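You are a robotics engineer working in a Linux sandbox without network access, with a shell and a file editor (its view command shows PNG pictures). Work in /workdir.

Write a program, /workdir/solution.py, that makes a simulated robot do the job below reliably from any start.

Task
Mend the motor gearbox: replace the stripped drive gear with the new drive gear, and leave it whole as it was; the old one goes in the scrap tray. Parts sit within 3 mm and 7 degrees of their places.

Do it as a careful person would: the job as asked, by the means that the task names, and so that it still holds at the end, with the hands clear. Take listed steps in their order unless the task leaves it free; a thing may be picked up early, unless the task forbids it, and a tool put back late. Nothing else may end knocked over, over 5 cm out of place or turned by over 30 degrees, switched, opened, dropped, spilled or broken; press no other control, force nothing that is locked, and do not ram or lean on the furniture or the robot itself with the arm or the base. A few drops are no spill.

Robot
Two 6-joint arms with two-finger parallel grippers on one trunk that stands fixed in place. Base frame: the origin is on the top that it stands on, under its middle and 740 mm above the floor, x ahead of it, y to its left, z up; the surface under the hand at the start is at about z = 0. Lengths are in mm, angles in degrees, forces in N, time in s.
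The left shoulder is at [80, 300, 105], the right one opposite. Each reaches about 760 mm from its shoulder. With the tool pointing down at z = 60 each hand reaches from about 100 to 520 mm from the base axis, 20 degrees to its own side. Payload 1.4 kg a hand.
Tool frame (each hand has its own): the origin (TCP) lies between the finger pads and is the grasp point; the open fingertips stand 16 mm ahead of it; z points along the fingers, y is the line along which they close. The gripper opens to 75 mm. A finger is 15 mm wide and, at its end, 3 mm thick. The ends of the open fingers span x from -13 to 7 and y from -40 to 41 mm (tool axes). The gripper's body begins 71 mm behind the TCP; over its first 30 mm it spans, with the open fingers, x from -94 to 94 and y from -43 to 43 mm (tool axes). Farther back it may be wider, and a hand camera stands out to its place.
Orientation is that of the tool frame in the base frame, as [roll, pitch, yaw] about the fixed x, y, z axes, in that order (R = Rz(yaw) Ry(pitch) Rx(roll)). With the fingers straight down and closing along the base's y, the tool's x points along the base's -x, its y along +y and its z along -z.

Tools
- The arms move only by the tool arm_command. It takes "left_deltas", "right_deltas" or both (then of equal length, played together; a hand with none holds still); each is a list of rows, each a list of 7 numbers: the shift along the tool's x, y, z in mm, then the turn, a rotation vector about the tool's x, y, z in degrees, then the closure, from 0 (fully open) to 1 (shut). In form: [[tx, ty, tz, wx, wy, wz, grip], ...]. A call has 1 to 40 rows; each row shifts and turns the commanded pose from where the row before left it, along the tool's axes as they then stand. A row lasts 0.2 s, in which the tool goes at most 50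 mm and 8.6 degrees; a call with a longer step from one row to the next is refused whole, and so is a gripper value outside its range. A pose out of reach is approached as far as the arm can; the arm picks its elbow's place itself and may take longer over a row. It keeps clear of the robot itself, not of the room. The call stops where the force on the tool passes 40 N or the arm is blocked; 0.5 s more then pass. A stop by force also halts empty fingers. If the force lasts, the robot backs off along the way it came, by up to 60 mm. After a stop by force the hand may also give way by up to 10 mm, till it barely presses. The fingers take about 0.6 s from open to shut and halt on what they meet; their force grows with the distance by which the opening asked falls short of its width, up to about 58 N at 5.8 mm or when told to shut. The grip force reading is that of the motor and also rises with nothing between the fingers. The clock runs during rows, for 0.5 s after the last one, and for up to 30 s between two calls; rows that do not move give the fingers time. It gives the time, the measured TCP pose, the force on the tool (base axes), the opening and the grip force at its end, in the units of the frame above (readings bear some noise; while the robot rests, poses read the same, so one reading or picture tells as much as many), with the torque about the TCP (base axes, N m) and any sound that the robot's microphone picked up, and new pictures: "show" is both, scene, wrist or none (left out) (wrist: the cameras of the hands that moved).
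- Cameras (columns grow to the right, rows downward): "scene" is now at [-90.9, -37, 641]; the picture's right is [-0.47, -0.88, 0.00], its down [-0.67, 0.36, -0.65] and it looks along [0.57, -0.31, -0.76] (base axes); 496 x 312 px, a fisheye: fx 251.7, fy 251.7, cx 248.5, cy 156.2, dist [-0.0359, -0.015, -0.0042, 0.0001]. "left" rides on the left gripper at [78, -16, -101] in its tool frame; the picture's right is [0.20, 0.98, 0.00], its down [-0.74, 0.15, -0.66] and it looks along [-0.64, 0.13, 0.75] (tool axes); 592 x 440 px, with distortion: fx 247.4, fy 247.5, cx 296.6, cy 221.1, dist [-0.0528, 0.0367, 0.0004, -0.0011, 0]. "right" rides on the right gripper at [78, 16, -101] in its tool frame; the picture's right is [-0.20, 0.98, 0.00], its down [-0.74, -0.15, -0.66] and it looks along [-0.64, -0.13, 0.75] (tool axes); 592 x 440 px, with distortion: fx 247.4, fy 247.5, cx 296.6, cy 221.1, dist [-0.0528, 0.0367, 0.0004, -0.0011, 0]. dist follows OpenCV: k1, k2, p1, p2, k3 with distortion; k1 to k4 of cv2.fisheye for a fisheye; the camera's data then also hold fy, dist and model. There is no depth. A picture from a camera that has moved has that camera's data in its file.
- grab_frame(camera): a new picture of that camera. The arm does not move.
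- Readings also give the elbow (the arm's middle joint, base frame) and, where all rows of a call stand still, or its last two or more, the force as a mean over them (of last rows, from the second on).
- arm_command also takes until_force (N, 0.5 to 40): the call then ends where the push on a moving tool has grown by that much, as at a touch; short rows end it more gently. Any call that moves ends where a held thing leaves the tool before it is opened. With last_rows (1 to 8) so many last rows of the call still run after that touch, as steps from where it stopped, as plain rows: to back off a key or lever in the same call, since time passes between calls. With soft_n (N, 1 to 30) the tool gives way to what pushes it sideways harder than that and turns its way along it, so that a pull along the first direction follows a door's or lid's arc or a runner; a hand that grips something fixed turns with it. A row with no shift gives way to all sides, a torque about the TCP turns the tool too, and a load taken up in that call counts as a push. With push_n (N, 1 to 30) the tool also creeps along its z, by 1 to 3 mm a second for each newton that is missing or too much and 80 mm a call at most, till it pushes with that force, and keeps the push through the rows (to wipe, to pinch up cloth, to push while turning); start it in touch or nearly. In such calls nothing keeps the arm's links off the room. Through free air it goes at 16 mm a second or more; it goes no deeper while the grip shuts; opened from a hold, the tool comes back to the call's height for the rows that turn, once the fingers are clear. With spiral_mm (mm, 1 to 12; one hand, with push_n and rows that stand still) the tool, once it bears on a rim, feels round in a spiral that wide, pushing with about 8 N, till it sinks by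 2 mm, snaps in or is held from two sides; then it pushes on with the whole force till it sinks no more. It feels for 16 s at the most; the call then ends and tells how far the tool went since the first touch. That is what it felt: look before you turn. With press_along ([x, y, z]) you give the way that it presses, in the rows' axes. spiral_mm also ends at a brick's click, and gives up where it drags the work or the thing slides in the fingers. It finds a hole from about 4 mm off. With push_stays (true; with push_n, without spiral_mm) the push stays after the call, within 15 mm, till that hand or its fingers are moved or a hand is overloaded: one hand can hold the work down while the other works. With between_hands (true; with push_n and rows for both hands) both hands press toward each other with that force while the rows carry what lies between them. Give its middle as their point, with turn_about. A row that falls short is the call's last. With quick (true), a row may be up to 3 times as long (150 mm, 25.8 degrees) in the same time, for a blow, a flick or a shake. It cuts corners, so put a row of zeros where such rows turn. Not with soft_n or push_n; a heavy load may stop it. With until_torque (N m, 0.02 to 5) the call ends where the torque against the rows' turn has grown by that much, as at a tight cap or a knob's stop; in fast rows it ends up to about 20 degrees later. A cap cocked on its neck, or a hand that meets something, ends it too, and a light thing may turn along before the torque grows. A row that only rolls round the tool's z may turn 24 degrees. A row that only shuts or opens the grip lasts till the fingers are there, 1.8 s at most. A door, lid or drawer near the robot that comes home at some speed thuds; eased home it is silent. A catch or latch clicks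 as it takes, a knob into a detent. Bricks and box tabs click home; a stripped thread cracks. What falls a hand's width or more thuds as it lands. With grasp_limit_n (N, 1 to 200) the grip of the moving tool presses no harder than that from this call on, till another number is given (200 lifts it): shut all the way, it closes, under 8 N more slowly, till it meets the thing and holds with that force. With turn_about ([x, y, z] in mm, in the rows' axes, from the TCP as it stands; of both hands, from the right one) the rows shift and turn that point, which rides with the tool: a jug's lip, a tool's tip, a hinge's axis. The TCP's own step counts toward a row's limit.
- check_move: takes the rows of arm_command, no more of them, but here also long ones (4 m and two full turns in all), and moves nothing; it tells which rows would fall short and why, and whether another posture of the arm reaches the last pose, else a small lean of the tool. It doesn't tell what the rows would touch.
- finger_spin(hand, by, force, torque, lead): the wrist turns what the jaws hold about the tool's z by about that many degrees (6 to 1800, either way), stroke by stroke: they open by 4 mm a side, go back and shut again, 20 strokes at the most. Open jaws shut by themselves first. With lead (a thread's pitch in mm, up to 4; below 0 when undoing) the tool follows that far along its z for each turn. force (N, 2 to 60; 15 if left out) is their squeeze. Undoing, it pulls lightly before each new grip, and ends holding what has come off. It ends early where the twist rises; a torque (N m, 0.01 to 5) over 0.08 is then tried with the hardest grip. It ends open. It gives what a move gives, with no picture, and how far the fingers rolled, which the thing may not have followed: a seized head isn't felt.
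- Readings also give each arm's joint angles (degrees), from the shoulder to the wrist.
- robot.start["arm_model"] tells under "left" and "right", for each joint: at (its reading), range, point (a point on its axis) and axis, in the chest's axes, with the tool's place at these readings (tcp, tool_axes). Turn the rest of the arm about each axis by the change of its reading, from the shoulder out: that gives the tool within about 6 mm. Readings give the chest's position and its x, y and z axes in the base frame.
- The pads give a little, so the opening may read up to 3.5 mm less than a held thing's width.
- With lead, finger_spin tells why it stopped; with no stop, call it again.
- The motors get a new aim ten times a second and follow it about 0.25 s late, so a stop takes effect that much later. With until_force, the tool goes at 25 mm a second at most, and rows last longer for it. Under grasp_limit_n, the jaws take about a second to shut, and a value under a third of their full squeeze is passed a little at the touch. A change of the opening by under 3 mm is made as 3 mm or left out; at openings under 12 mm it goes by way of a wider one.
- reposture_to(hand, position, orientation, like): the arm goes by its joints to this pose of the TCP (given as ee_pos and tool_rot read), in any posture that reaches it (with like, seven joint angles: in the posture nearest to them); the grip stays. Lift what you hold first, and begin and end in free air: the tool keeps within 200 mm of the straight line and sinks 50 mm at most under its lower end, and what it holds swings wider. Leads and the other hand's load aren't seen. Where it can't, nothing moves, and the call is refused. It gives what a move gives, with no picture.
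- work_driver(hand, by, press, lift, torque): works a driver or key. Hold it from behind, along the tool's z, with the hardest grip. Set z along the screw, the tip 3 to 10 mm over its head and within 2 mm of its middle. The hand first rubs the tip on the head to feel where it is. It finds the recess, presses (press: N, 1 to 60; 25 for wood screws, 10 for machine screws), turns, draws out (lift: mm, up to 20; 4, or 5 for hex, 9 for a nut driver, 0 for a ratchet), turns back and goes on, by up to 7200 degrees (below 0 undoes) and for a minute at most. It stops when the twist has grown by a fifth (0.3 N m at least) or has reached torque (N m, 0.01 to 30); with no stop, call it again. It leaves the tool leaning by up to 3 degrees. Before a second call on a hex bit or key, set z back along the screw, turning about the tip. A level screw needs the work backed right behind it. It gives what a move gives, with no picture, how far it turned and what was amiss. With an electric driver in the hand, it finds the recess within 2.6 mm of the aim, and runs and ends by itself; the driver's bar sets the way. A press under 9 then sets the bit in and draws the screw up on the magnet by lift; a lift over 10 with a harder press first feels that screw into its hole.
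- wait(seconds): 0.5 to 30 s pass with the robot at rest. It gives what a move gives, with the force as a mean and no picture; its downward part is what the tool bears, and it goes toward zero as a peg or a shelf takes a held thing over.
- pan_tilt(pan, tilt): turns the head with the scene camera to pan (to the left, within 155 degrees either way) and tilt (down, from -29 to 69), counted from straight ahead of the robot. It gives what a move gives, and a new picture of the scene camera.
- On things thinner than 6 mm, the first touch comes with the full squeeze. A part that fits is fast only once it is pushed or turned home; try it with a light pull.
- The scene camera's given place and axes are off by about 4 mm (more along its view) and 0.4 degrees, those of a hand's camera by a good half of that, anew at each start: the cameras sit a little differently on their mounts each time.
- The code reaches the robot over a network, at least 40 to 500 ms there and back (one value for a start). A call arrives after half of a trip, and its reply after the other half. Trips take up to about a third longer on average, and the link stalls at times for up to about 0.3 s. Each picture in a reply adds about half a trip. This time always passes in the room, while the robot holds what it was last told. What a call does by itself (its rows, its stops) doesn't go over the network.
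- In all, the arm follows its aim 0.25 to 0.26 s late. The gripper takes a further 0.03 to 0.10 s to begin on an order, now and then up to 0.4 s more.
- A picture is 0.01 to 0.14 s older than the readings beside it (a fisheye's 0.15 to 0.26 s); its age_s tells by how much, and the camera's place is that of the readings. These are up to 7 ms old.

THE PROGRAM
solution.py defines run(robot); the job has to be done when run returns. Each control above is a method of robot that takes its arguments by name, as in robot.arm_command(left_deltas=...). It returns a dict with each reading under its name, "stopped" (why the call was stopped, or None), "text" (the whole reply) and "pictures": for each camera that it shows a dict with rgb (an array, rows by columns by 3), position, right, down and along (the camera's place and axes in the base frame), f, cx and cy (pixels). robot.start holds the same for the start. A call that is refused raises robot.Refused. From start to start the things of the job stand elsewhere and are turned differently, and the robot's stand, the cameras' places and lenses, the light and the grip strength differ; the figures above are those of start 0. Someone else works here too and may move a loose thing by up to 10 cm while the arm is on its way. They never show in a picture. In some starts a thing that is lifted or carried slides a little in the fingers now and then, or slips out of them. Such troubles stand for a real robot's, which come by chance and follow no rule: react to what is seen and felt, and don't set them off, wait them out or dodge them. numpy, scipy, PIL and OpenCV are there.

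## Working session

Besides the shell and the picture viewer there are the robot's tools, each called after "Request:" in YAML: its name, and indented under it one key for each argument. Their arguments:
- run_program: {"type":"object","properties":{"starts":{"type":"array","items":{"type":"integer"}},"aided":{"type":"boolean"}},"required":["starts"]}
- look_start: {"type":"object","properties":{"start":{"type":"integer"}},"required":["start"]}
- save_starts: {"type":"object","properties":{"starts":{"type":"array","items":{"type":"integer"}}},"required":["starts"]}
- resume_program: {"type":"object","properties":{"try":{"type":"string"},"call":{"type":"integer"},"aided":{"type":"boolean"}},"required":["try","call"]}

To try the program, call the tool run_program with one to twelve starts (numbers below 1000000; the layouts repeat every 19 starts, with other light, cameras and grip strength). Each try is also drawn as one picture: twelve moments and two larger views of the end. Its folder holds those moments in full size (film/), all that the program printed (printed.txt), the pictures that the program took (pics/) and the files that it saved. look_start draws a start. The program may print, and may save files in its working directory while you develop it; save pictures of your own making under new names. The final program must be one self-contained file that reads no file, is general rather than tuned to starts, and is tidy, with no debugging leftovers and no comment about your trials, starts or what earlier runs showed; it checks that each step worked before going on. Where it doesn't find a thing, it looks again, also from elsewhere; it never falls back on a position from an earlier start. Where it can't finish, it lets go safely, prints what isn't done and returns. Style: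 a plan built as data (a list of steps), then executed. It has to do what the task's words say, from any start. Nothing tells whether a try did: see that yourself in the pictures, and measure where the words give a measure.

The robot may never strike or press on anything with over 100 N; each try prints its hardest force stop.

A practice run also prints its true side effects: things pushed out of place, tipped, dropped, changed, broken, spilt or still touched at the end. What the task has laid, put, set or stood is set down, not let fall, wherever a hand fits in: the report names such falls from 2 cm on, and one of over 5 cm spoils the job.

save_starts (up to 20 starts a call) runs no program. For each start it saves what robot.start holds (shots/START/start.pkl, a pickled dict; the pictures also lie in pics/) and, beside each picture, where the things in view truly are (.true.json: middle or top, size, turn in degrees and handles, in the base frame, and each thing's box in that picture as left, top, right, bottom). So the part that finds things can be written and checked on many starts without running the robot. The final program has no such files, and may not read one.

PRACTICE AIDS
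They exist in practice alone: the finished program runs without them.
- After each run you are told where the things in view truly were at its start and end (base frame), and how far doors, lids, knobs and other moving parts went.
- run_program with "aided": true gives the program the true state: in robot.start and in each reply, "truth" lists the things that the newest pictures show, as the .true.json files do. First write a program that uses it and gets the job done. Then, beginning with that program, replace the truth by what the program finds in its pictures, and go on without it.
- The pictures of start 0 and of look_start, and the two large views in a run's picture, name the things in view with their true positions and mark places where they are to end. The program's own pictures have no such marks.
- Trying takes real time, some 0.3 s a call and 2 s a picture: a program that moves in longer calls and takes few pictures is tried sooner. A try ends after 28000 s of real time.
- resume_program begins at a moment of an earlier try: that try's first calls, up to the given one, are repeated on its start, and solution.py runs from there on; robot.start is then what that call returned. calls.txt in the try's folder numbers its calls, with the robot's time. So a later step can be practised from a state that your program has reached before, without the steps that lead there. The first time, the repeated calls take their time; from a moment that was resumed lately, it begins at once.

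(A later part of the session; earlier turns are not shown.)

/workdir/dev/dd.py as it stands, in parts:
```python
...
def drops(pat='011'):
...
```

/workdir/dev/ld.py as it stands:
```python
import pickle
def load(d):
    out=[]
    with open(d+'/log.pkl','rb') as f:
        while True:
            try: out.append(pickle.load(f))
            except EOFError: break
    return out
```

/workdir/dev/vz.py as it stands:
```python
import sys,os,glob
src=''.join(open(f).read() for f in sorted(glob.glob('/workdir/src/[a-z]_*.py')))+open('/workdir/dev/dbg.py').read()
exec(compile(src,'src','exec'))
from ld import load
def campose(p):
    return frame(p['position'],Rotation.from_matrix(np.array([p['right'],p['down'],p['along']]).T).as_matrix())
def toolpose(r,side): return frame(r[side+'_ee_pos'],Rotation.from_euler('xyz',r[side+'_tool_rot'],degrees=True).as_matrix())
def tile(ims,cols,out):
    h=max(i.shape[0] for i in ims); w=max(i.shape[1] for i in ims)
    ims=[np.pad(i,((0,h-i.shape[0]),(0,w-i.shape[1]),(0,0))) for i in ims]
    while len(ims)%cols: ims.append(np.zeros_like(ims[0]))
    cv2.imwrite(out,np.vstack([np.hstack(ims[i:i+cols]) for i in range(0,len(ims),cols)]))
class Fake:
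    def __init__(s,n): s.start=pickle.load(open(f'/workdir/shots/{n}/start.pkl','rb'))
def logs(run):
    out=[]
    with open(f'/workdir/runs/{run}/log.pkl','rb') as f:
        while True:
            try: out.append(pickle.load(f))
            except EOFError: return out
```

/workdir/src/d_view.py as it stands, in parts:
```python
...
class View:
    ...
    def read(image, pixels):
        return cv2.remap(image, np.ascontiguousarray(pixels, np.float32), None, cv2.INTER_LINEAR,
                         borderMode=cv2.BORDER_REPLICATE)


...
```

Request:
run_program:
  starts: [70,71,72,73,74,75,76,77,78,79,80,81]
  aided: true

```text
start 70: the program ran to its end; ended at 1123 s after 279 calls; force stops 0; side effects: none; picture: runs/023_start70/film.png
truly, at the start (base frame, mm): drill gear case middle [360.0, 108.0, 51.0], turned -107.0 degrees; drive gear middle [353.0, -47.0, 22.0], turned -99.0 degrees; armature middle [356.0, 95.0, 125.0], turned -107.0 degrees; field coil middle [356.0, 95.0, 136.0], turned -107.0 degrees; gear cover middle [360.0, 108.0, 86.0], turned -107.0 degrees; scrap top [409.0, -194.0, 4.0], turned -115.0 degrees; scrap tray middle [409.0, -194.0, 14.0], turned -115.0 degrees; strip-down board middle [299.0, 380.0, 33.0], turned -114.0 degrees; gearbox leaflet middle [577.0, 210.0, 133.0], turned -89.0 degrees; spares board middle [358.0, -47.0, 13.0], turned -99.0 degrees
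truly, at the end (base frame, mm): drill gear case middle [360.0, 108.0, 51.0], turned -107.0 degrees; armature middle [356.0, 95.0, 125.0], turned 38.0 degrees; field coil middle [356.0, 95.0, 136.0], turned -106.0 degrees; gear cover middle [360.0, 108.0, 86.0], turned -106.0 degrees; stripped drive gear middle [407.0, -196.0, 9.0], turned -143.0 degrees; scrap top [409.0, -194.0, 4.0], turned -115.0 degrees; strip-down board middle [299.0, 381.0, 33.0], turned -114.0 degrees; scrap tray middle [409.0, -194.0, 14.0], turned -115.0 degrees; spares board middle [358.0, -47.0, 13.0], turned -99.0 degrees
#49 heard: pop
#75 DROP ratchet at [374. 441. 177.]
#76 heard: thud
#76 put left board - the ratchet slipped from the fingers
move ratchet to board: the ratchet slipped from the fingers
#79 find ratchet (array([384., 435.,  13.]), 'lean 0', 'yaw 25', None)
   OK ratchet board 20 calls
#95 DROP spacer at [390. 178. 164.]
#96 heard: thud
#96 put left board - the spacer slipped from the fingers
move spacer to board: the spacer slipped from the fingers
#99 find spacer (array([389., 165.,  18.]), 'lean 0', 'yaw 128', None)
   OK spacer board 22 calls
#183 feel left 2 
#203 heard: snap
#212 DROP armature at [381. 283. 247.]
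#213 heard: thud
#213 put left case - the armature slipped from the fingers
move armature to case: the armature slipped from the fingers
#217 find armature (array([403., 242.,  21.]), 'lean 98', 'yaw 112', None)
#228 find armature (array([242.,   1.,  17.]), 'lean 90', 'yaw -172', None)
#228 put left (None, array([308.,  16.,  17.]), 90)
#241 feel left 2 
   OK armature case 53 calls
calls 279 time 1122.9 cpu 478

start 71: the program ran to its end; ended at 3004 s after 467 calls; force stops 0; side effects: none; picture: runs/023_start71/film.png
truly, at the start (base frame, mm): drill gear case middle [405.0, 115.0, 51.0], turned -59.0 degrees; drive gear middle [367.0, -50.0, 22.0], turned -92.0 degrees; armature middle [412.0, 104.0, 125.0], turned -59.0 degrees; field coil middle [412.0, 104.0, 136.0], turned -59.0 degrees; gear cover middle [405.0, 115.0, 86.0], turned -59.0 degrees; scrap top [414.0, -214.0, 4.0], turned -77.0 degrees; scrap tray middle [414.0, -214.0, 14.0], turned -77.0 degrees; strip-down board middle [277.0, 389.0, 33.0], turned -91.0 degrees; gearbox leaflet middle [613.0, 171.0, 133.0], turned -91.0 degrees; spares board middle [372.0, -50.0, 13.0], turned -92.0 degrees
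truly, at the end (base frame, mm): drill gear case middle [405.0, 115.0, 51.0], turned -59.0 degrees; spindle spacer middle [474.0, 259.0, 10.0], turned 38.0 degrees; armature middle [412.0, 104.0, 125.0], turned -58.0 degrees; field coil middle [411.0, 104.0, 136.0], turned -38.0 degrees; gear cover middle [405.0, 115.0, 86.0], turned -59.0 degrees; stripped drive gear middle [414.0, -215.0, 9.0], turned -95.0 degrees; scrap top [414.0, -214.0, 4.0], turned -77.0 degrees; strip-down board middle [277.0, 389.0, 33.0], turned -91.0 degrees; scrap tray middle [414.0, -214.0, 14.0], turned -77.0 degrees; spares board middle [372.0, -50.0, 13.0], turned -92.0 degrees
aw 129', None)
#147 settle left 1.3 spacer - the spacer does not lie as it seemed to
move spacer to case: the spacer does not lie as it seemed to
#151 find spacer (array([397., 200.,  10.]), 'lean 90', 'yaw 126', None)
#155 settle left 1.3 spacer - the spacer does not lie as it seemed to
move spacer to case: the spacer does not lie as it seemed to
#159 find spacer (array([397., 200.,  10.]), 'lean 90', 'yaw -90', None)
#163 settle left 1.3 spacer - the spacer does not lie as it seemed to
move spacer to case: the spacer does not lie as it seemed to
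#167 find spacer (array([397., 200.,  10.]), 'lean 90', 'yaw 96', None)
#171 settle left 1.3 spacer - the spacer does not lie as it seemed to
move spacer to case: the spacer does not lie as it seemed to
   FAILED spacer case the spacer does not lie as it seemed to [398.0, 199.0, 10.0] 90
#190 DROP bearing at [388. 186. 155.]
#191 heard: thud
#191 put left case - the bearing slipped from the fingers
move bearing to case: the bearing slipped from the fingers
#241 find bearing (array([502., 183.,  13.]), 'lean 90', 'yaw 73', None)
#246 settle left 1.3 bearing - the bearing does not lie as it seemed to
move bearing to case: the bearing does not lie as it seemed to
#249 find bearing (array([501., 180.,  17.]), 'lean 88', 'yaw 58', None)
#263 find bearing (array([204.,  -4.,   4.]), 'lean 0', 'yaw 86', None)
#263 put left (None, array([201.,   2.,   9.]), 44)
#280 put left case - the bearing is not where it was
move bearing to case: the bearing is not where it was
#322 find bearing - the bearing was not found
   FAILED bearing case the bearing was not found [399.0, 126.0, 91.0] 0
#329 DROP cover at [332. 273. 194.]
#330 heard: thud
#330 put left case - the cover slipped from the fingers
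move cover to case: the cover slipped from the fingers
#334 find cover (array([336., 338.,  37.]), 'lean 90', 'yaw 179', None)
#355 put right (None, array([202.,   0.,   0.]), 0)
#357 find cover (array([202.,  -1.,  24.]), 'lean 180', 'yaw -115', None)
#357 hand_over left 
#384 find cover (array([264., 405.,  33.]), 'lean 0', 'yaw -2', None)
#384 hand_over right 
#405 heard: snap
   OK cover case 85 calls
#431 DROP coil at [405. 320. 284.]
#432 heard: thud
#432 put left case - the coil slipped from the fingers
move coil to case: the coil slipped from the fingers
#436 find coil (array([439., 333.,  27.]), 'lean 90', 'yaw -4', None)
#447 put left (None, array([202.,   0.,   0.]), 0)
   OK coil case 38 calls
calls 467 time 3004.1 cpu 1714

start 72: the program ran to its end; ended at 2337 s after 395 calls; force stops 0; side effects: none; picture: runs/023_start72/film.png
truly, at the start (base frame, mm): drill gear case middle [252.0, 35.0, 51.0], turned -89.0 degrees; drive gear middle [321.0, -126.0, 22.0], turned -119.0 degrees; armature middle [252.0, 22.0, 125.0], turned -89.0 degrees; field coil middle [252.0, 22.0, 136.0], turned -89.0 degrees; gear cover middle [252.0, 35.0, 86.0], turned -89.0 degrees; scrap top [373.0, -314.0, 4.0], turned -120.0 degrees; scrap tray middle [373.0, -314.0, 14.0], turned -120.0 degrees; strip-down board middle [298.0, 270.0, 33.0], turned -96.0 degrees; spares board middle [326.0, -128.0, 13.0], turned -119.0 degrees; gearbox leaflet middle [583.0, -22.0, 133.0], turned -97.0 degrees
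truly, at the end (base frame, mm): drill gear case middle [252.0, 35.0, 51.0], turned -89.0 degrees; hammer ratchet middle [322.0, 246.0, 14.0], turned 1.0 degrees; armature middle [252.0, 22.0, 125.0], turned 68.0 degrees; field coil middle [252.0, 23.0, 136.0], turned -126.0 degrees; gear cover middle [252.0, 35.0, 86.0], turned -89.0 degrees; stripped drive gear middle [371.0, -312.0, 9.0], turned -152.0 degrees; scrap top [373.0, -314.0, 4.0], turned -120.0 degrees; scrap tray middle [373.0, -314.0, 14.0], turned -120.0 degrees; strip-down board middle [299.0, 270.0, 33.0], turned -96.0 degrees; spares board middle [324.0, -132.0, 13.0], turned -121.0 degrees
be gripped where it seems to be
move ratchet to case: the ratchet cannot be gripped where it seems to be
#198 find ratchet (array([318., 249.,  13.]), 'lean 180', 'yaw 46', None)
#198 move ratchet case - the ratchet cannot be gripped where it seems to be
move ratchet to case: the ratchet cannot be gripped where it seems to be
#200 find ratchet (array([318., 249.,  13.]), 'lean 180', 'yaw 64', None)
#200 move ratchet case - the ratchet cannot be gripped where it seems to be
move ratchet to case: the ratchet cannot be gripped where it seems to be
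#202 find ratchet (array([318., 249.,  13.]), 'lean 180', 'yaw 128', None)
#202 move ratchet case - the ratchet cannot be gripped where it seems to be
move ratchet to case: the ratchet cannot be gripped where it seems to be
#204 find ratchet (array([318., 249.,  13.]), 'lean 180', 'yaw 30', None)
#204 move ratchet case - the ratchet cannot be gripped where it seems to be
move ratchet to case: the ratchet cannot be gripped where it seems to be
#206 find ratchet (array([319., 249.,  13.]), 'lean 180', 'yaw 120', None)
#206 seize left ratchet 30 - the left hand has no clear way to [316. 254.  58.]
move ratchet to case: the left hand has no clear way to [316. 254.  58.]
   FAILED ratchet case the left hand has no clear way to [316. 254.  58.] [320.0, 247.0, 14.0] 180
#211 DROP bearing at [293. 253. 150.]
#212 heard: thud
#212 put left case - the bearing slipped from the fingers
move bearing to case: the bearing slipped from the fingers
#215 find bearing (array([289., 261.,  13.]), 'lean 0', 'yaw 132', None)
#235 put left case - the bearing is not where it was
move bearing to case: the bearing is not where it was
#270 find bearing - the bearing was not found
   FAILED bearing case the bearing was not found [252.0, 48.0, 90.0] 0
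#288 heard: snap
#296 DROP armature at [357. 247. 247.]
#297 heard: thud
#297 put left case - the armature slipped from the fingers
move armature to case: the armature slipped from the fingers
#305 find armature (array([383., -92.,  17.]), 'lean 90', 'yaw 6', None)
#327 find armature (array([264., -56.,  17.]), 'lean 90', 'yaw 28', None)
#327 put left (None, array([329., -33.,  17.]), 90)
   OK armature case 73 calls
#369 DROP coil at [361. 354. 235.]
#370 heard: thud
#370 put left case - the coil slipped from the fingers
move coil to case: the coil slipped from the fingers
#374 find coil (array([357., 353.,  35.]), 'lean 0', 'yaw 13', None)
   OK coil case 27 calls
calls 395 time 2337.4 cpu 1331

start 73: the program ran to its end; ended at 1111 s after 264 calls; force stops 0; side effects: none; picture: runs/023_start73/film.png
truly, at the start (base frame, mm): drill gear case middle [422.0, 149.0, 51.0], turned -102.0 degrees; drive gear middle [385.0, -41.0, 22.0], turned -112.0 degrees; armature middle [419.0, 136.0, 125.0], turned -102.0 degrees; field coil middle [419.0, 136.0, 136.0], turned -102.0 degrees; gear cover middle [422.0, 149.0, 86.0], turned -102.0 degrees; scrap top [328.0, -190.0, 4.0], turned -102.0 degrees; scrap tray middle [328.0, -190.0, 14.0], turned -102.0 degrees; strip-down board middle [307.0, 430.0, 33.0], turned -104.0 degrees; gearbox leaflet middle [610.0, 125.0, 133.0], turned -90.0 degrees; spares board middle [389.0, -43.0, 13.0], turned -112.0 degrees
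truly, at the end (base frame, mm): drill gear case middle [422.0, 149.0, 51.0], turned -102.0 degrees; armature middle [419.0, 136.0, 125.0], turned -101.0 degrees; field coil middle [420.0, 137.0, 136.0], turned 169.0 degrees; gear cover middle [422.0, 149.0, 86.0], turned -101.0 degrees; stripped drive gear middle [330.0, -193.0, 9.0], turned -137.0 degrees; scrap top [328.0, -190.0, 4.0], turned -102.0 degrees; strip-down board middle [307.0, 430.0, 33.0], turned -104.0 degrees; scrap tray middle [328.0, -190.0, 14.0], turned -102.0 degrees; spares board middle [389.0, -42.0, 13.0], turned -112.0 degrees
#49 heard: pop
#70 put left board - the ratchet slipped from the fingers
move ratchet to board: the ratchet slipped from the fingers
#74 find ratchet (array([485., 390.,   4.]), 'lean 180', 'yaw 55', None)
#94 put right (None, array([202.,   0.,   0.]), 0)
#96 find ratchet (array([201.,  -0.,   4.]), 'lean 0', 'yaw -94', None)
#96 hand_over left 
#111 DROP spacer at [414. 436. 151.]
#112 heard: thud
#112 put left board - the spacer slipped from the fingers
move spacer to board: the spacer slipped from the fingers
#115 find spacer (array([448., 410.,   4.]), 'lean 0', 'yaw 39', None)
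   OK spacer board 18 calls
#129 DROP old gear at [ 325. -197.  120.]
#130 heard: thud
#130 put left tray - the old gear slipped from the fingers
move old gear to tray: the old gear slipped from the fingers
#137 find old gear (array([488., 134.,  17.]), 'lean 29', 'yaw -12', None)
   OK old gear tray 24 calls
#218 heard: snap
#242 take left coil - the coil slipped from the fingers
move coil to case: the coil slipped from the fingers
#245 find coil (array([302., 464.,  35.]), 'lean 0', 'yaw 46', None)
calls 264 time 1110.8 cpu 571

start 74: the program ran to its end; ended at 1331 s after 298 calls; force stops 0; side effects: none; picture: runs/023_start74/film.png
truly, at the start (base frame, mm): drill gear case middle [364.0, 176.0, 51.0], turned -57.0 degrees; drive gear middle [327.0, 1.0, 22.0], turned -105.0 degrees; armature middle [371.0, 165.0, 125.0], turned -57.0 degrees; field coil middle [371.0, 165.0, 136.0], turned -57.0 degrees; gear cover middle [364.0, 176.0, 86.0], turned -57.0 degrees; scrap top [294.0, -156.0, 4.0], turned -107.0 degrees; gearbox leaflet middle [560.0, 175.0, 133.0], turned -90.0 degrees; scrap tray middle [294.0, -156.0, 14.0], turned -107.0 degrees; strip-down board middle [254.0, 431.0, 33.0], turned -86.0 degrees; spares board middle [332.0, 0.0, 13.0], turned -105.0 degrees
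truly, at the end (base frame, mm): drill gear case middle [364.0, 176.0, 51.0], turned -57.0 degrees; armature middle [372.0, 165.0, 125.0], turned -124.0 degrees; field coil middle [372.0, 165.0, 136.0], turned -30.0 degrees; gear cover middle [364.0, 176.0, 86.0], turned -57.0 degrees; stripped drive gear middle [295.0, -156.0, 9.0], turned -98.0 degrees; scrap top [294.0, -156.0, 4.0], turned -107.0 degrees; strip-down board middle [255.0, 431.0, 33.0], turned -86.0 degrees; scrap tray middle [294.0, -156.0, 14.0], turned -107.0 degrees; spares board middle [331.0, 0.0, 13.0], turned -105.0 degrees
#24 DROP coil at [373. 352. 277.]
#25 heard: thud
#25 put left board - the coil slipped from the fingers
move coil to board: the coil slipped from the fingers
#29 find coil (array([421., 345.,  27.]), 'lean 90', 'yaw 4', None)
   OK coil board 20 calls
#43 DROP armature at [379. 238. 252.]
#44 heard: thud
#44 put left rest - the armature slipped from the fingers
move armature to rest: the armature slipped from the fingers
#48 find armature (array([293., 380.,  26.]), 'lean 90', 'yaw 31', None)
#66 find armature (array([194.,  -8.,  17.]), 'lean 90', 'yaw 34', None)
#66 put left (None, array([137., -47.,  17.]), 90)
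   OK armature rest 46 calls
#90 heard: pop
#90 DROP cover at [329. 269. 165.]
#91 heard: thud
#91 put left board - the cover slipped from the fingers
move cover to board: the cover slipped from the fingers
#96 find cover (array([331., 303.,  37.]), 'lean 90', 'yaw -166', None)
#118 put right (None, array([202.,   0.,   0.]), 0)
#119 find cover (array([200.,  -2.,  24.]), 'lean 180', 'yaw 64', None)
#119 hand_over left 
#137 find cover (array([239., 445.,  33.]), 'lean 0', 'yaw -169', None)
#137 hand_over right 
   OK cover board 62 calls
#243 put left (None, array([202.,   0.,   0.]), 0)
#260 heard: snap
calls 298 time 1331.4 cpu 711

start 75: the program ran to its end; ended at 1217 s after 294 calls; force stops 0; side effects: none; picture: runs/023_start75/film.png
truly, at the start (base frame, mm): drill gear case middle [254.0, 136.0, 51.0], turned -85.0 degrees; drive gear middle [325.0, -56.0, 22.0], turned -94.0 degrees; armature middle [255.0, 123.0, 125.0], turned -85.0 degrees; field coil middle [255.0, 123.0, 136.0], turned -85.0 degrees; gear cover middle [254.0, 136.0, 86.0], turned -85.0 degrees; scrap top [349.0, -231.0, 4.0], turned -104.0 degrees; scrap tray middle [349.0, -231.0, 14.0], turned -104.0 degrees; strip-down board middle [355.0, 428.0, 33.0], turned -98.0 degrees; spares board middle [330.0, -56.0, 13.0], turned -94.0 degrees; gearbox leaflet middle [613.0, 113.0, 133.0], turned -90.0 degrees
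truly, at the end (base frame, mm): drill gear case middle [254.0, 136.0, 51.0], turned -85.0 degrees; armature middle [255.0, 123.0, 125.0], turned 5.0 degrees; field coil middle [255.0, 122.0, 136.0], turned -81.0 degrees; gear cover middle [254.0, 136.0, 86.0], turned -85.0 degrees; stripped drive gear middle [347.0, -231.0, 9.0], turned -167.0 degrees; scrap top [349.0, -231.0, 4.0], turned -104.0 degrees; scrap tray middle [349.0, -231.0, 14.0], turned -104.0 degrees; strip-down board middle [355.0, 428.0, 33.0], turned -98.0 degrees; spares board middle [330.0, -56.0, 13.0], turned -94.0 degrees
#47 heard: pop
#47 DROP cover at [267. 144. 214.]
#48 heard: thud
#48 put left board - the cover slipped from the fingers
move cover to board: the cover slipped from the fingers
#51 find cover (array([253., 135.,  86.]), 'lean 0', 'yaw -85', 'case')
   OK cover board 20 calls
#68 DROP bearing at [334. 255. 151.]
#69 heard: thud
#69 put left board - the bearing slipped from the fingers
move bearing to board: the bearing slipped from the fingers
#72 find bearing (array([327., 244.,   4.]), 'lean 0', 'yaw -1', None)
   OK bearing board 18 calls
#95 DROP spacer at [396. 312. 128.]
#96 heard: thud
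#96 put left board - the spacer slipped from the fingers
move spacer to board: the spacer slipped from the fingers
#99 find spacer (array([391., 311.,  13.]), 'lean 0', 'yaw 140', None)
   OK spacer board 17 calls
#116 DROP old gear at [340.  40. 194.]
#117 heard: thud
#117 put right tray - the old gear slipped from the fingers
move old gear to tray: the old gear slipped from the fingers
#121 find old gear (array([337.,  48.,   5.]), 'lean 0', 'yaw -11', None)
   OK old gear tray 24 calls
#139 DROP new gear at [327. -56. 147.]
#140 put left case - the new gear slipped from the fingers
move new gear to case: the new gear slipped from the fingers
#144 find new gear (array([324., -56.,  22.]), 'lean 0', 'yaw -94', 'spares')
   OK new gear case 27 calls
#187 DROP bearing at [325. 251. 148.]
#188 heard: thud
#188 put left case - the bearing slipped from the fingers
move bearing to case: the bearing slipped from the fingers
#191 find bearing (array([327., 252.,   4.]), 'lean 0', 'yaw -18', None)
   OK bearing case 21 calls
#219 heard: snap
#228 DROP armature at [408. 342. 251.]
#229 heard: thud
#229 put left case - the armature slipped from the fingers
move armature to case: the armature slipped from the fingers
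#233 find armature (array([396., 248.,  17.]), 'lean 90', 'yaw -73', None)
#244 find armature (array([188.,   3.,  17.]), 'lean 90', 'yaw 23', None)
#244 put left (None, array([130., -34.,  17.]), 90)
   OK armature case 54 calls
calls 294 time 1216.4 cpu 514

start 76: the program ran to its end; ended at 1014 s after 242 calls; force stops 0; side effects: none; picture: runs/023_start76/film.png
truly, at the start (base frame, mm): drill gear case middle [366.0, 107.0, 51.0], turned -71.0 degrees; drive gear middle [340.0, -53.0, 22.0], turned -100.0 degrees; armature middle [370.0, 95.0, 125.0], turned -71.0 degrees; field coil middle [370.0, 95.0, 136.0], turned -71.0 degrees; gear cover middle [366.0, 107.0, 86.0], turned -71.0 degrees; scrap top [268.0, -213.0, 4.0], turned -56.0 degrees; scrap tray middle [268.0, -213.0, 14.0], turned -56.0 degrees; strip-down board middle [238.0, 415.0, 33.0], turned -88.0 degrees; gearbox leaflet middle [565.0, 123.0, 133.0], turned -90.0 degrees; spares board middle [345.0, -54.0, 13.0], turned -100.0 degrees
truly, at the end (base frame, mm): drill gear case middle [366.0, 107.0, 51.0], turned -71.0 degrees; armature middle [370.0, 95.0, 125.0], turned -73.0 degrees; field coil middle [369.0, 95.0, 136.0], turned -137.0 degrees; gear cover middle [366.0, 107.0, 86.0], turned -70.0 degrees; stripped drive gear middle [267.0, -213.0, 9.0], turned -109.0 degrees; scrap top [268.0, -213.0, 4.0], turned -56.0 degrees; strip-down board middle [238.0, 415.0, 33.0], turned -88.0 degrees; scrap tray middle [268.0, -213.0, 14.0], turned -56.0 degrees; spares board middle [345.0, -54.0, 13.0], turned -101.0 degrees
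#23 DROP coil at [400. 199. 264.]
#24 heard: thud
#24 put left board - the coil slipped from the fingers
move coil to board: the coil slipped from the fingers
#28 find coil (array([420., 251.,  26.]), 'lean 0', 'yaw 4', None)
   OK coil board 19 calls
#58 heard: pop
#88 DROP spacer at [354. 415. 144.]
#89 heard: thud
#89 put left board - the spacer slipped from the fingers
move spacer to board: the spacer slipped from the fingers
#92 find spacer (array([322., 440.,  13.]), 'lean 0', 'yaw 139', None)
   OK spacer board 17 calls
#131 DROP spacer at [308. 302. 154.]
#132 heard: thud
#132 put left case - the spacer slipped from the fingers
move spacer to case: the spacer slipped from the fingers
#138 find spacer (array([295., 302.,  14.]), 'lean 33', 'yaw -159', None)
   OK spacer case 23 calls
#191 heard: snap
#215 DROP coil at [302. 461. 259.]
#216 heard: thud
#216 put left case - the coil slipped from the fingers
move coil to case: the coil slipped from the fingers
#220 find coil (array([289., 477.,  35.]), 'lean 0', 'yaw 49', None)
   OK coil case 28 calls
calls 242 time 1013.8 cpu 433

start 77: the program ran to its end; ended at 1391 s after 311 calls; force stops 0; side effects: gc field was dropped, not set down; gc armature was dropped, not set down; gc gear was dropped, not set down; picture: runs/023_start77/film.png
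truly, at the start (base frame, mm): drill gear case middle [379.0, 113.0, 51.0], turned -67.0 degrees; drive gear middle [327.0, -53.0, 22.0], turned -81.0 degrees; armature middle [384.0, 101.0, 125.0], turned -67.0 degrees; field coil middle [384.0, 101.0, 136.0], turned -67.0 degrees; gear cover middle [379.0, 113.0, 86.0], turned -67.0 degrees; scrap top [344.0, -209.0, 4.0], turned -79.0 degrees; scrap tray middle [344.0, -209.0, 14.0], turned -79.0 degrees; strip-down board middle [300.0, 397.0, 33.0], turned -74.0 degrees; gearbox leaflet middle [594.0, 190.0, 133.0], turned -93.0 degrees; spares board middle [332.0, -53.0, 13.0], turned -81.0 degrees
truly, at the end (base frame, mm): drill gear case middle [379.0, 112.0, 51.0], turned -67.0 degrees; armature middle [384.0, 101.0, 125.0], turned 91.0 degrees; field coil middle [384.0, 100.0, 136.0], turned -87.0 degrees; gear cover middle [379.0, 112.0, 86.0], turned -68.0 degrees; stripped drive gear middle [344.0, -209.0, 9.0], turned -101.0 degrees; scrap top [344.0, -209.0, 4.0], turned -79.0 degrees; strip-down board middle [300.0, 397.0, 33.0], turned -74.0 degrees; scrap tray middle [344.0, -209.0, 14.0], turned -79.0 degrees; spares board middle [332.0, -53.0, 13.0], turned -81.0 degrees
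#23 DROP coil at [403. 176. 276.]
#24 heard: thud
#24 put left board - the coil slipped from the fingers
move coil to board: the coil slipped from the fingers
#29 find coil (array([470., 248.,  26.]), 'lean 0', 'yaw 1', None)
   OK coil board 20 calls
#44 DROP armature at [410. 236. 252.]
#45 heard: thud
#45 put left rest - the armature slipped from the fingers
move armature to rest: the armature slipped from the fingers
#49 find armature (array([345., 230.,  17.]), 'lean 90', 'yaw 20', None)
   OK armature rest 31 calls
#76 heard: pop
#86 DROP bearing at [397. 212. 149.]
#87 heard: thud
#87 put left board - the bearing slipped from the fingers
move bearing to board: the bearing slipped from the fingers
#90 find bearing (array([386., 221.,   4.]), 'lean 0', 'yaw -11', None)
   OK bearing board 18 calls
#142 DROP new gear at [345. -20. 168.]
#143 heard: thud
#143 put left case - the new gear slipped from the fingers
move new gear to case: the new gear slipped from the fingers
#147 find new gear (array([338., -61.,  24.]), 'lean 27', 'yaw -41', None)
   OK new gear case 35 calls
#187 DROP ratchet at [406. 210. 195.]
#188 heard: thud
#188 put left case - the ratchet slipped from the fingers
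move ratchet to case: the ratchet slipped from the fingers
#191 find ratchet (array([410., 227.,   4.]), 'lean 0', 'yaw 17', None)
   OK ratchet case 21 calls
#229 heard: snap
#237 DROP armature at [387. 362. 247.]
#238 heard: thud
#238 put left case - the armature slipped from the fingers
move armature to case: the armature slipped from the fingers
#242 find armature (array([427., 210.,  17.]), 'lean 90', 'yaw -72', None)
#256 find armature (array([201., -15.,  17.]), 'lean 90', 'yaw 118', None)
#256 put left (None, array([236., -72.,  17.]), 90)
   OK armature case 61 calls
calls 311 time 1390.6 cpu 587

start 78: the program ran to its end; ended at 1058 s after 267 calls; force stops 0; side effects: none; picture: runs/023_start78/film.png
truly, at the start (base frame, mm): drill gear case middle [225.0, 62.0, 51.0], turned -57.0 degrees; drive gear middle [372.0, -99.0, 22.0], turned -99.0 degrees; armature middle [232.0, 51.0, 125.0], turned -57.0 degrees; field coil middle [232.0, 51.0, 136.0], turned -57.0 degrees; gear cover middle [225.0, 62.0, 86.0], turned -57.0 degrees; scrap top [316.0, -274.0, 4.0], turned -126.0 degrees; scrap tray middle [316.0, -274.0, 14.0], turned -126.0 degrees; strip-down board middle [273.0, 369.0, 33.0], turned -81.0 degrees; spares board middle [377.0, -100.0, 13.0], turned -99.0 degrees; gearbox leaflet middle [552.0, 49.0, 133.0], turned -87.0 degrees
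truly, at the end (base frame, mm): drill gear case middle [225.0, 62.0, 51.0], turned -57.0 degrees; armature middle [232.0, 52.0, 125.0], turned -56.0 degrees; field coil middle [232.0, 51.0, 136.0], turned -145.0 degrees; gear cover middle [225.0, 62.0, 86.0], turned -57.0 degrees; stripped drive gear middle [316.0, -274.0, 9.0], turned -119.0 degrees; scrap top [316.0, -274.0, 4.0], turned -126.0 degrees; scrap tray middle [316.0, -274.0, 14.0], turned -126.0 degrees; strip-down board middle [273.0, 369.0, 33.0], turned -81.0 degrees; spares board middle [377.0, -100.0, 13.0], turned -98.0 degrees
#26 DROP coil at [343. 343. 261.]
#27 heard: thud
#27 put left board - the coil slipped from the fingers
move coil to board: the coil slipped from the fingers
#34 find coil (array([349., 310.,  36.]), 'lean 90', 'yaw 107', None)
   OK coil board 26 calls
#66 heard: pop
#88 DROP ratchet at [271. 270.  86.]
#89 heard: thud
#89 put left board - the ratchet slipped from the fingers
move ratchet to board: the ratchet slipped from the fingers
#92 find ratchet (array([276., 264.,  13.]), 'lean 0', 'yaw -19', None)
   OK ratchet board 19 calls
#128 DROP new gear at [298.   3. 157.]
#129 heard: thud
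#129 put right case - the new gear slipped from the fingers
move new gear to case: the new gear slipped from the fingers
#133 find new gear (array([304.,   6.,   5.]), 'lean 0', 'yaw -28', None)
   OK new gear case 26 calls
#155 DROP spacer at [300. 296. 147.]
#156 put left case - the spacer slipped from the fingers
move spacer to case: the spacer slipped from the fingers
#159 find spacer (array([280., 316.,  13.]), 'lean 0', 'yaw -134', None)
   OK spacer case 24 calls
#179 DROP ratchet at [280. 269. 147.]
#180 put left case - the ratchet slipped from the fingers
move ratchet to case: the ratchet slipped from the fingers
#183 find ratchet (array([279., 264.,  13.]), 'lean 0', 'yaw -4', None)
   OK ratchet case 24 calls
#229 heard: snap
calls 267 time 1057.8 cpu 428

start 79: the program ran to its end; ended at 3442 s after 506 calls; force stops 7, the hardest at 43 N; side effects: gc left was pushed out of place; picture: runs/023_start79/film.png
truly, at the start (base frame, mm): drill gear case middle [369.0, 160.0, 51.0], turned -58.0 degrees; drive gear middle [374.0, 6.0, 22.0], turned -89.0 degrees; armature middle [376.0, 149.0, 125.0], turned -58.0 degrees; field coil middle [376.0, 149.0, 136.0], turned -58.0 degrees; gear cover middle [369.0, 160.0, 86.0], turned -58.0 degrees; scrap top [388.0, -164.0, 4.0], turned -91.0 degrees; scrap tray middle [388.0, -164.0, 14.0], turned -91.0 degrees; strip-down board middle [253.0, 426.0, 33.0], turned -86.0 degrees; gearbox leaflet middle [571.0, 126.0, 133.0], turned -91.0 degrees; spares board middle [379.0, 6.0, 13.0], turned -89.0 degrees
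truly, at the end (base frame, mm): drill gear case middle [369.0, 160.0, 51.0], turned -58.0 degrees; drive gear middle [363.0, 171.0, 73.0], turned -57.0 degrees; hammer ratchet middle [363.0, 171.0, 90.0], turned -96.0 degrees; ball bearing middle [363.0, 171.0, 99.0], turned -36.0 degrees; armature middle [448.0, 524.0, 18.0], turned -119.0 degrees; field coil middle [403.0, -5.0, 39.0], turned 36.0 degrees; gear cover middle [409.0, 600.0, 28.0], turned 74.0 degrees; stripped drive gear middle [380.0, -170.0, 9.0], turned -89.0 degrees; scrap top [380.0, -170.0, 4.0], turned -90.0 degrees; strip-down board middle [218.0, 608.0, 33.0], turned -106.0 degrees; scrap tray middle [380.0, -170.0, 14.0], turned -90.0 degrees; spares board middle [392.0, -29.0, 13.0], turned -106.0 degrees
sed its limit at 42 N (the readings are from after the stop); the commanded pose is now the measured one
#241 seize left armature 76.50882813204569 - the armature is not where it was
move armature to case: the armature is not where it was
#260 find armature (array([324., 425.,  79.]), 'lean 0', 'yaw -87', 'rest')
#265 settle left 1.3 armature - the armature does not lie as it seemed to
move armature to case: the armature does not lie as it seemed to
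#287 find armature (array([308., 417.,  78.]), 'lean 0', 'yaw -98', None)
#291 settle left 3 armature - the armature does not lie as it seemed to
move armature to case: the armature does not lie as it seemed to
#312 find armature - the armature was not found
   FAILED armature case the armature was not found [306.0, 410.0, 80.0] 0
#316 settle left 3 board - something is in the way of the left hand
letting go: something is in the way of the left hand
#322 settle left 3 board - something is in the way of the left hand
letting go: something is in the way of the left hand
#330 put left board - the cover is not where it was
letting go: the cover is not where it was
#343 DROP coil at [395. 196. 256.]
#344 put left case - the coil slipped from the fingers
move coil to case: the coil slipped from the fingers
#355 find coil (array([435., 244.,  26.]), 'lean 0', 'yaw 67', None)
#361 settle left 1.3 coil - the coil does not lie as it seemed to
move coil to case: the coil does not lie as it seemed to
#364 find coil (array([435., 244.,  26.]), 'lean 0', 'yaw 53', None)
#368 settle left 3 coil - the coil does not lie as it seemed to
move coil to case: the coil does not lie as it seemed to
#371 find coil (array([434., 244.,  26.]), 'lean 0', 'yaw 129', None)
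#389 put left case - the coil is not where it was
move coil to case: the coil is not where it was
#425 find coil (array([493.,  -9.,  26.]), 'lean 0', 'yaw -20', None)
#432 settle left 1.3 coil - the coil does not lie as it seemed to
move coil to case: the coil does not lie as it seemed to
#437 find coil (array([492.,  -9.,  26.]), 'lean 0', 'yaw 10', None)
#461 put left case - the coil is not where it was
move coil to case: the coil is not where it was
#465 find coil (array([453., -86.,  27.]), 'lean 90', 'yaw -89', None)
#483 put left (None, array([202.,   0.,   0.]), 0)
#505 put left case - the coil is not where it was
move coil to case: the coil is not where it was
   FAILED coil case the coil is not where it was [403.0, -5.0, 39.0] 101
calls 506 time 3441.8 cpu 2174

start 80: the program ran to its end; ended at 1093 s after 282 calls; force stops 0; side effects: none; picture: runs/023_start80/film.png
truly, at the start (base frame, mm): drill gear case middle [260.0, 101.0, 51.0], turned -61.0 degrees; drive gear middle [357.0, -56.0, 22.0], turned -87.0 degrees; armature middle [266.0, 89.0, 125.0], turned -61.0 degrees; field coil middle [266.0, 89.0, 136.0], turned -61.0 degrees; gear cover middle [260.0, 101.0, 86.0], turned -61.0 degrees; scrap top [379.0, -206.0, 4.0], turned -99.0 degrees; scrap tray middle [379.0, -206.0, 14.0], turned -99.0 degrees; strip-down board middle [341.0, 404.0, 33.0], turned -88.0 degrees; gearbox leaflet middle [592.0, 110.0, 133.0], turned -94.0 degrees; spares board middle [362.0, -56.0, 13.0], turned -87.0 degrees
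truly, at the end (base frame, mm): drill gear case middle [260.0, 101.0, 51.0], turned -61.0 degrees; armature middle [266.0, 90.0, 125.0], turned 28.0 degrees; field coil middle [266.0, 91.0, 136.0], turned -98.0 degrees; gear cover middle [260.0, 101.0, 86.0], turned -61.0 degrees; stripped drive gear middle [376.0, -206.0, 9.0], turned -108.0 degrees; scrap top [379.0, -206.0, 4.0], turned -99.0 degrees; strip-down board middle [341.0, 404.0, 33.0], turned -88.0 degrees; scrap tray middle [379.0, -206.0, 14.0], turned -99.0 degrees; spares board middle [365.0, -64.0, 13.0], turned -96.0 degrees
#24 DROP coil at [332. 461. 186.]
#25 heard: thud
#25 put left board - the coil slipped from the fingers
move coil to board: the coil slipped from the fingers
#28 find coil (array([319., 467.,  35.]), 'lean 0', 'yaw 44', None)
   OK coil board 19 calls
#58 heard: pop
#123 DROP spacer at [300. 168. 177.]
#124 heard: thud
#124 put left case - the spacer slipped from the fingers
move spacer to case: the spacer slipped from the fingers
#127 find spacer (array([315., 169.,   4.]), 'lean 0', 'yaw 4', None)
   OK spacer case 21 calls
#146 DROP ratchet at [377. 469. 114.]
#147 put left case - the ratchet slipped from the fingers
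move ratchet to case: the ratchet slipped from the fingers
#150 find ratchet (array([369., 479.,  13.]), 'lean 0', 'yaw 34', None)
   OK ratchet case 22 calls
#167 DROP bearing at [418. 296. 110.]
#168 put left case - the bearing slipped from the fingers
move bearing to case: the bearing slipped from the fingers
#171 find bearing (array([417., 297.,  13.]), 'lean 0', 'yaw 144', None)
   OK bearing case 21 calls
#200 heard: snap
#208 DROP armature at [319. 145. 241.]
#209 heard: thud
#209 put left case - the armature slipped from the fingers
move armature to case: the armature slipped from the fingers
#213 find armature (array([425.,  42.,  17.]), 'lean 90', 'yaw 41', None)
   OK armature case 48 calls
#257 DROP coil at [325. 434. 276.]
#258 heard: thud
#258 put left case - the coil slipped from the fingers
move coil to case: the coil slipped from the fingers
#262 find coil (array([308., 450.,  35.]), 'lean 0', 'yaw 53', None)
   OK coil case 27 calls
calls 282 time 1093.0 cpu 484

start 81: the program ran to its end; ended at 1027 s after 253 calls; force stops 0; side effects: none; picture: runs/023_start81/film.png
truly, at the start (base frame, mm): drill gear case middle [340.0, 111.0, 51.0], turned -107.0 degrees; drive gear middle [331.0, -65.0, 22.0], turned -93.0 degrees; armature middle [336.0, 99.0, 125.0], turned -107.0 degrees; field coil middle [336.0, 99.0, 136.0], turned -107.0 degrees; gear cover middle [340.0, 111.0, 86.0], turned -107.0 degrees; scrap top [318.0, -229.0, 4.0], turned -80.0 degrees; scrap tray middle [318.0, -229.0, 14.0], turned -80.0 degrees; strip-down board middle [280.0, 402.0, 33.0], turned -105.0 degrees; spares board middle [336.0, -65.0, 13.0], turned -93.0 degrees; gearbox leaflet middle [561.0, 51.0, 133.0], turned -90.0 degrees
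truly, at the end (base frame, mm): drill gear case middle [340.0, 111.0, 51.0], turned -107.0 degrees; armature middle [336.0, 99.0, 125.0], turned -2.0 degrees; field coil middle [336.0, 99.0, 136.0], turned 156.0 degrees; gear cover middle [340.0, 111.0, 86.0], turned -106.0 degrees; stripped drive gear middle [319.0, -229.0, 9.0], turned -148.0 degrees; scrap top [319.0, -229.0, 4.0], turned -80.0 degrees; strip-down board middle [280.0, 402.0, 33.0], turned -105.0 degrees; scrap tray middle [319.0, -229.0, 14.0], turned -80.0 degrees; spares board middle [336.0, -65.0, 13.0], turned -93.0 degrees
#35 DROP armature at [349. 351. 251.]
#36 heard: thud
#36 put left rest - the armature slipped from the fingers
move armature to rest: the armature slipped from the fingers
#40 find armature (array([400., 254.,  17.]), 'lean 90', 'yaw -86', None)
#54 find armature (array([206., -13.,  17.]), 'lean 90', 'yaw 118', None)
#54 put left (None, array([236., -72.,  17.]), 90)
   OK armature rest 42 calls
#79 heard: pop
#203 heard: snap
#228 DROP coil at [302. 501. 222.]
#229 heard: thud
#229 put left case - the coil slipped from the fingers
move coil to case: the coil slipped from the fingers
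#233 find coil (array([297., 493.,  35.]), 'lean 0', 'yaw 66', None)
   OK coil case 26 calls
calls 253 time 1026.4 cpu 425
```

```bash
cd /workdir/dev; cat > tl.py <<'EOF'
from vz import *
TN = {'coil': 'field coil', 'armature': 'armature', 'cover': 'gear cover','bearing': 'ball bearing', 'ratchet': 'hammer ratchet', 'spacer': 'spindle spacer', 'old gear': 'stripped drive gear', 'new gear': 'drive gear'}
for run in sys.argv[1:]:
    run=os.path.basename(run); d=[d for tag,d in logs(run) if tag=='look'][-1]; drops=re.findall(r'DROP (\w+ ?\w*) at',open(f'/workdir/runs/{run}/printed.txt').read())
    print(run,' '.join('%s%s:%d/z%d'%(k[:5],'*'*drops.count(k),d['truth'][v]['tilt'],d['truth'][v]['centre'][2]) for k,v in TN.items()))
EOF
python tl.py ../runs/023_*; grep -rl "not set down" ../runs/*/ 2>/dev/null | head; python - <<'EOF'
from vz import *
d=[d for tag,d in logs('023_start77') if tag=='look'][-1]
for k,v in d['truth'].items(): print(v)
EOF
```

```text
023_start70 coil:0/z136 armat*:0/z125 cover:0/z86 beari:0/z99 ratch*:0/z90 space*:0/z82 old g:0/z9 new g:0/z73
023_start71 coil*:180/z136 armat:0/z125 cover*:0/z86 beari*:0/z91 ratch:0/z83 space*:90/z10 old g:0/z9 new g:0/z73
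023_start72 coil*:0/z136 armat**:0/z125 cover:0/z86 beari*:0/z90 ratch*:180/z14 space**:180/z82 old g:0/z9 new g*:0/z73
023_start73 coil:0/z136 armat:0/z125 cover:0/z86 beari:0/z99 ratch:0/z90 space*:180/z82 old g*:180/z9 new g:0/z73
023_start74 coil*:180/z136 armat*:0/z125 cover*:0/z86 beari:0/z99 ratch:0/z90 space:0/z82 old g:0/z9 new g:0/z73
023_start75 coil:0/z136 armat*:0/z125 cover*:0/z86 beari**:0/z99 ratch:0/z90 space*:0/z82 old g*:0/z9 new g*:0/z73
023_start76 coil**:0/z136 armat:0/z125 cover:0/z86 beari:0/z99 ratch:0/z90 space**:180/z82 old g:0/z9 new g:0/z73
023_start77 coil*:180/z136 armat**:0/z125 cover:0/z86 beari*:180/z99 ratch*:0/z90 space:0/z82 old g:0/z9 new g*:0/z73
023_start78 coil*:180/z136 armat:0/z125 cover:0/z86 beari:0/z99 ratch**:0/z90 space*:180/z82 old g:0/z9 new g*:0/z73
023_start79 coil*:101/z39 armat:90/z18 cover:90/z28 beari*:0/z99 ratch*:0/z90 space*:0/z82 old g:0/z9 new g:0/z73
023_start80 coil**:0/z136 armat*:0/z125 cover:0/z86 beari*:0/z99 ratch*:0/z90 space*:0/z82 old g:0/z9 new g:0/z73
023_start81 coil*:0/z136 armat*:0/z125 cover:0/z86 beari:0/z99 ratch:0/z90 space:0/z82 old g:0/z9 new g:0/z73
{'name': 'drill gear case', 'centre': [379.0, 112.0, 51.0], 'size': [132.0, 110.0, 102.0], 'yaw': -67.0, 'tilt': 0, 'foot_top_z': [0.0, 103.0]}
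{'name': 'drive gear', 'centre': [373.0, 124.0, 73.0], 'size': [43.0, 42.0, 10.0], 'yaw': -107.0, 'tilt': 0, 'foot_top_z': [68.0, 78.0]}
{'name': 'armature', 'centre': [384.0, 101.0, 125.0], 'size': [34.0, 34.0, 138.0], 'yaw': 91.0, 'tilt': 0, 'foot_top_z': [56.0, 194.0]}
{'name': 'field coil', 'centre': [384.0, 100.0, 136.0], 'size': [55.0, 54.0, 52.0], 'yaw': -87.0, 'tilt': 180, 'foot_top_z': [110.0, 162.0]}
{'name': 'gear cover', 'centre': [379.0, 112.0, 86.0], 'size': [79.0, 56.0, 48.0], 'yaw': -68.0, 'tilt': 0, 'foot_top_z': [62.0, 110.0]}
{'name': 'scrap', 'top': [344.0, -209.0, 4.0], 'size': [104.0, 104.0], 'yaw': -79.0}
{'name': 'scrap tray', 'centre': [344.0, -209.0, 14.0], 'size': [110.0, 110.0, 28.0], 'yaw': -79.0, 'tilt': 0, 'foot_top_z': [0.0, 28.0]}
{'name': 'strip-down board', 'centre': [300.0, 397.0, 33.0], 'size': [270.0, 230.0, 65.0], 'yaw': -74.0, 'tilt': 0, 'foot_top_z': [0.0, 65.0]}
{'name': 'gearbox leaflet', 'centre': [594.0, 190.0, 133.0], 'size': [420.0, 193.0, 265.0], 'yaw': -93.0, 'tilt': 0, 'foot_top_z': [0.0, 265.0]}
{'name': 'spares board', 'centre': [332.0, -53.0, 13.0], 'size': [90.0, 90.0, 25.0], 'yaw': -81.0, 'tilt': 0, 'foot_top_z': [0.0, 25.0]}
{'name': 'hammer ratchet', 'centre': [373.0, 124.0, 90.0], 'size': [32.0, 32.0, 9.0], 'yaw': -132.0, 'tilt': 0, 'foot_top_z': [86.0, 95.0]}
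{'name': 'stripped drive gear', 'centre': [344.0, -209.0, 9.0], 'size': [43.0, 42.0, 10.0], 'yaw': -101.0, 'tilt': 0, 'foot_top_z': [4.0, 14.0]}
{'name': 'spindle spacer', 'centre': [373.0, 124.0, 82.0], 'size': [20.0, 20.0, 8.0], 'yaw': -68.0, 'tilt': 0, 'foot_top_z': [78.0, 86.0]}
{'name': 'ball bearing', 'centre': [373.0, 124.0, 99.0], 'size': [26.0, 26.0, 8.0], 'yaw': 52.0, 'tilt': 180, 'foot_top_z': [95.0, 103.0]}
{'name': 'care tray', 'centre': [385.0, 950.0, 14.0], 'size': [240.0, 300.0, 28.0], 'yaw': -90.0, 'tilt': 0, 'foot_top_z': [0.0, 28.0]}
```

```bash
cd /workdir && ls && cat dev/final.sh && cat dev/mk.sh && cat dev/mkc.sh && diff -r src old/src_good1 && echo same && wc -l src/* && cp old/solution_good1.py solution.py && md5sum solution.py
```

```text
__pycache__
dev
old
pics
runs
shots
solution.py
src
start0
#!/bin/bash
cd /workdir; python - <<'PY'
import glob
open('solution.py','w').write('\n\n\n'.join(open(f).read().strip('\n') for f in sorted(glob.glob('src/[a-z]_*.py')))+'\n')
PY
python -m py_compile solution.py; awk 'length>120 {print "long: "FNR}' solution.py; wc -l solution.py
#!/bin/bash
cd /workdir; cat src/[a-z]_*.py dev/dbg.py dev/${1:-main}.py > solution.py; python -m py_compile solution.py
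#!/bin/bash
# mkc.sh LAST 'odds expression of part, to'
cd /workdir/dev; (cat main.py chaos_tail.py; echo "LAST = $1"; echo "def ODDS(part, to): return $2") > chaos.py; ./mk.sh chaos
same
   141 src/a_head.py
   114 src/b_shape.py
   128 src/c_models.py
   217 src/d_view.py
   114 src/e_belief.py
   290 src/f_arm.py
   169 src/g_bench.py
   178 src/h_search.py
   325 src/i_plan.py
   361 src/j_skill.py
    13 src/k_run.py
  2050 total
2ec795dcd2c3d81cb3241c64b6b2547a  solution.py
```

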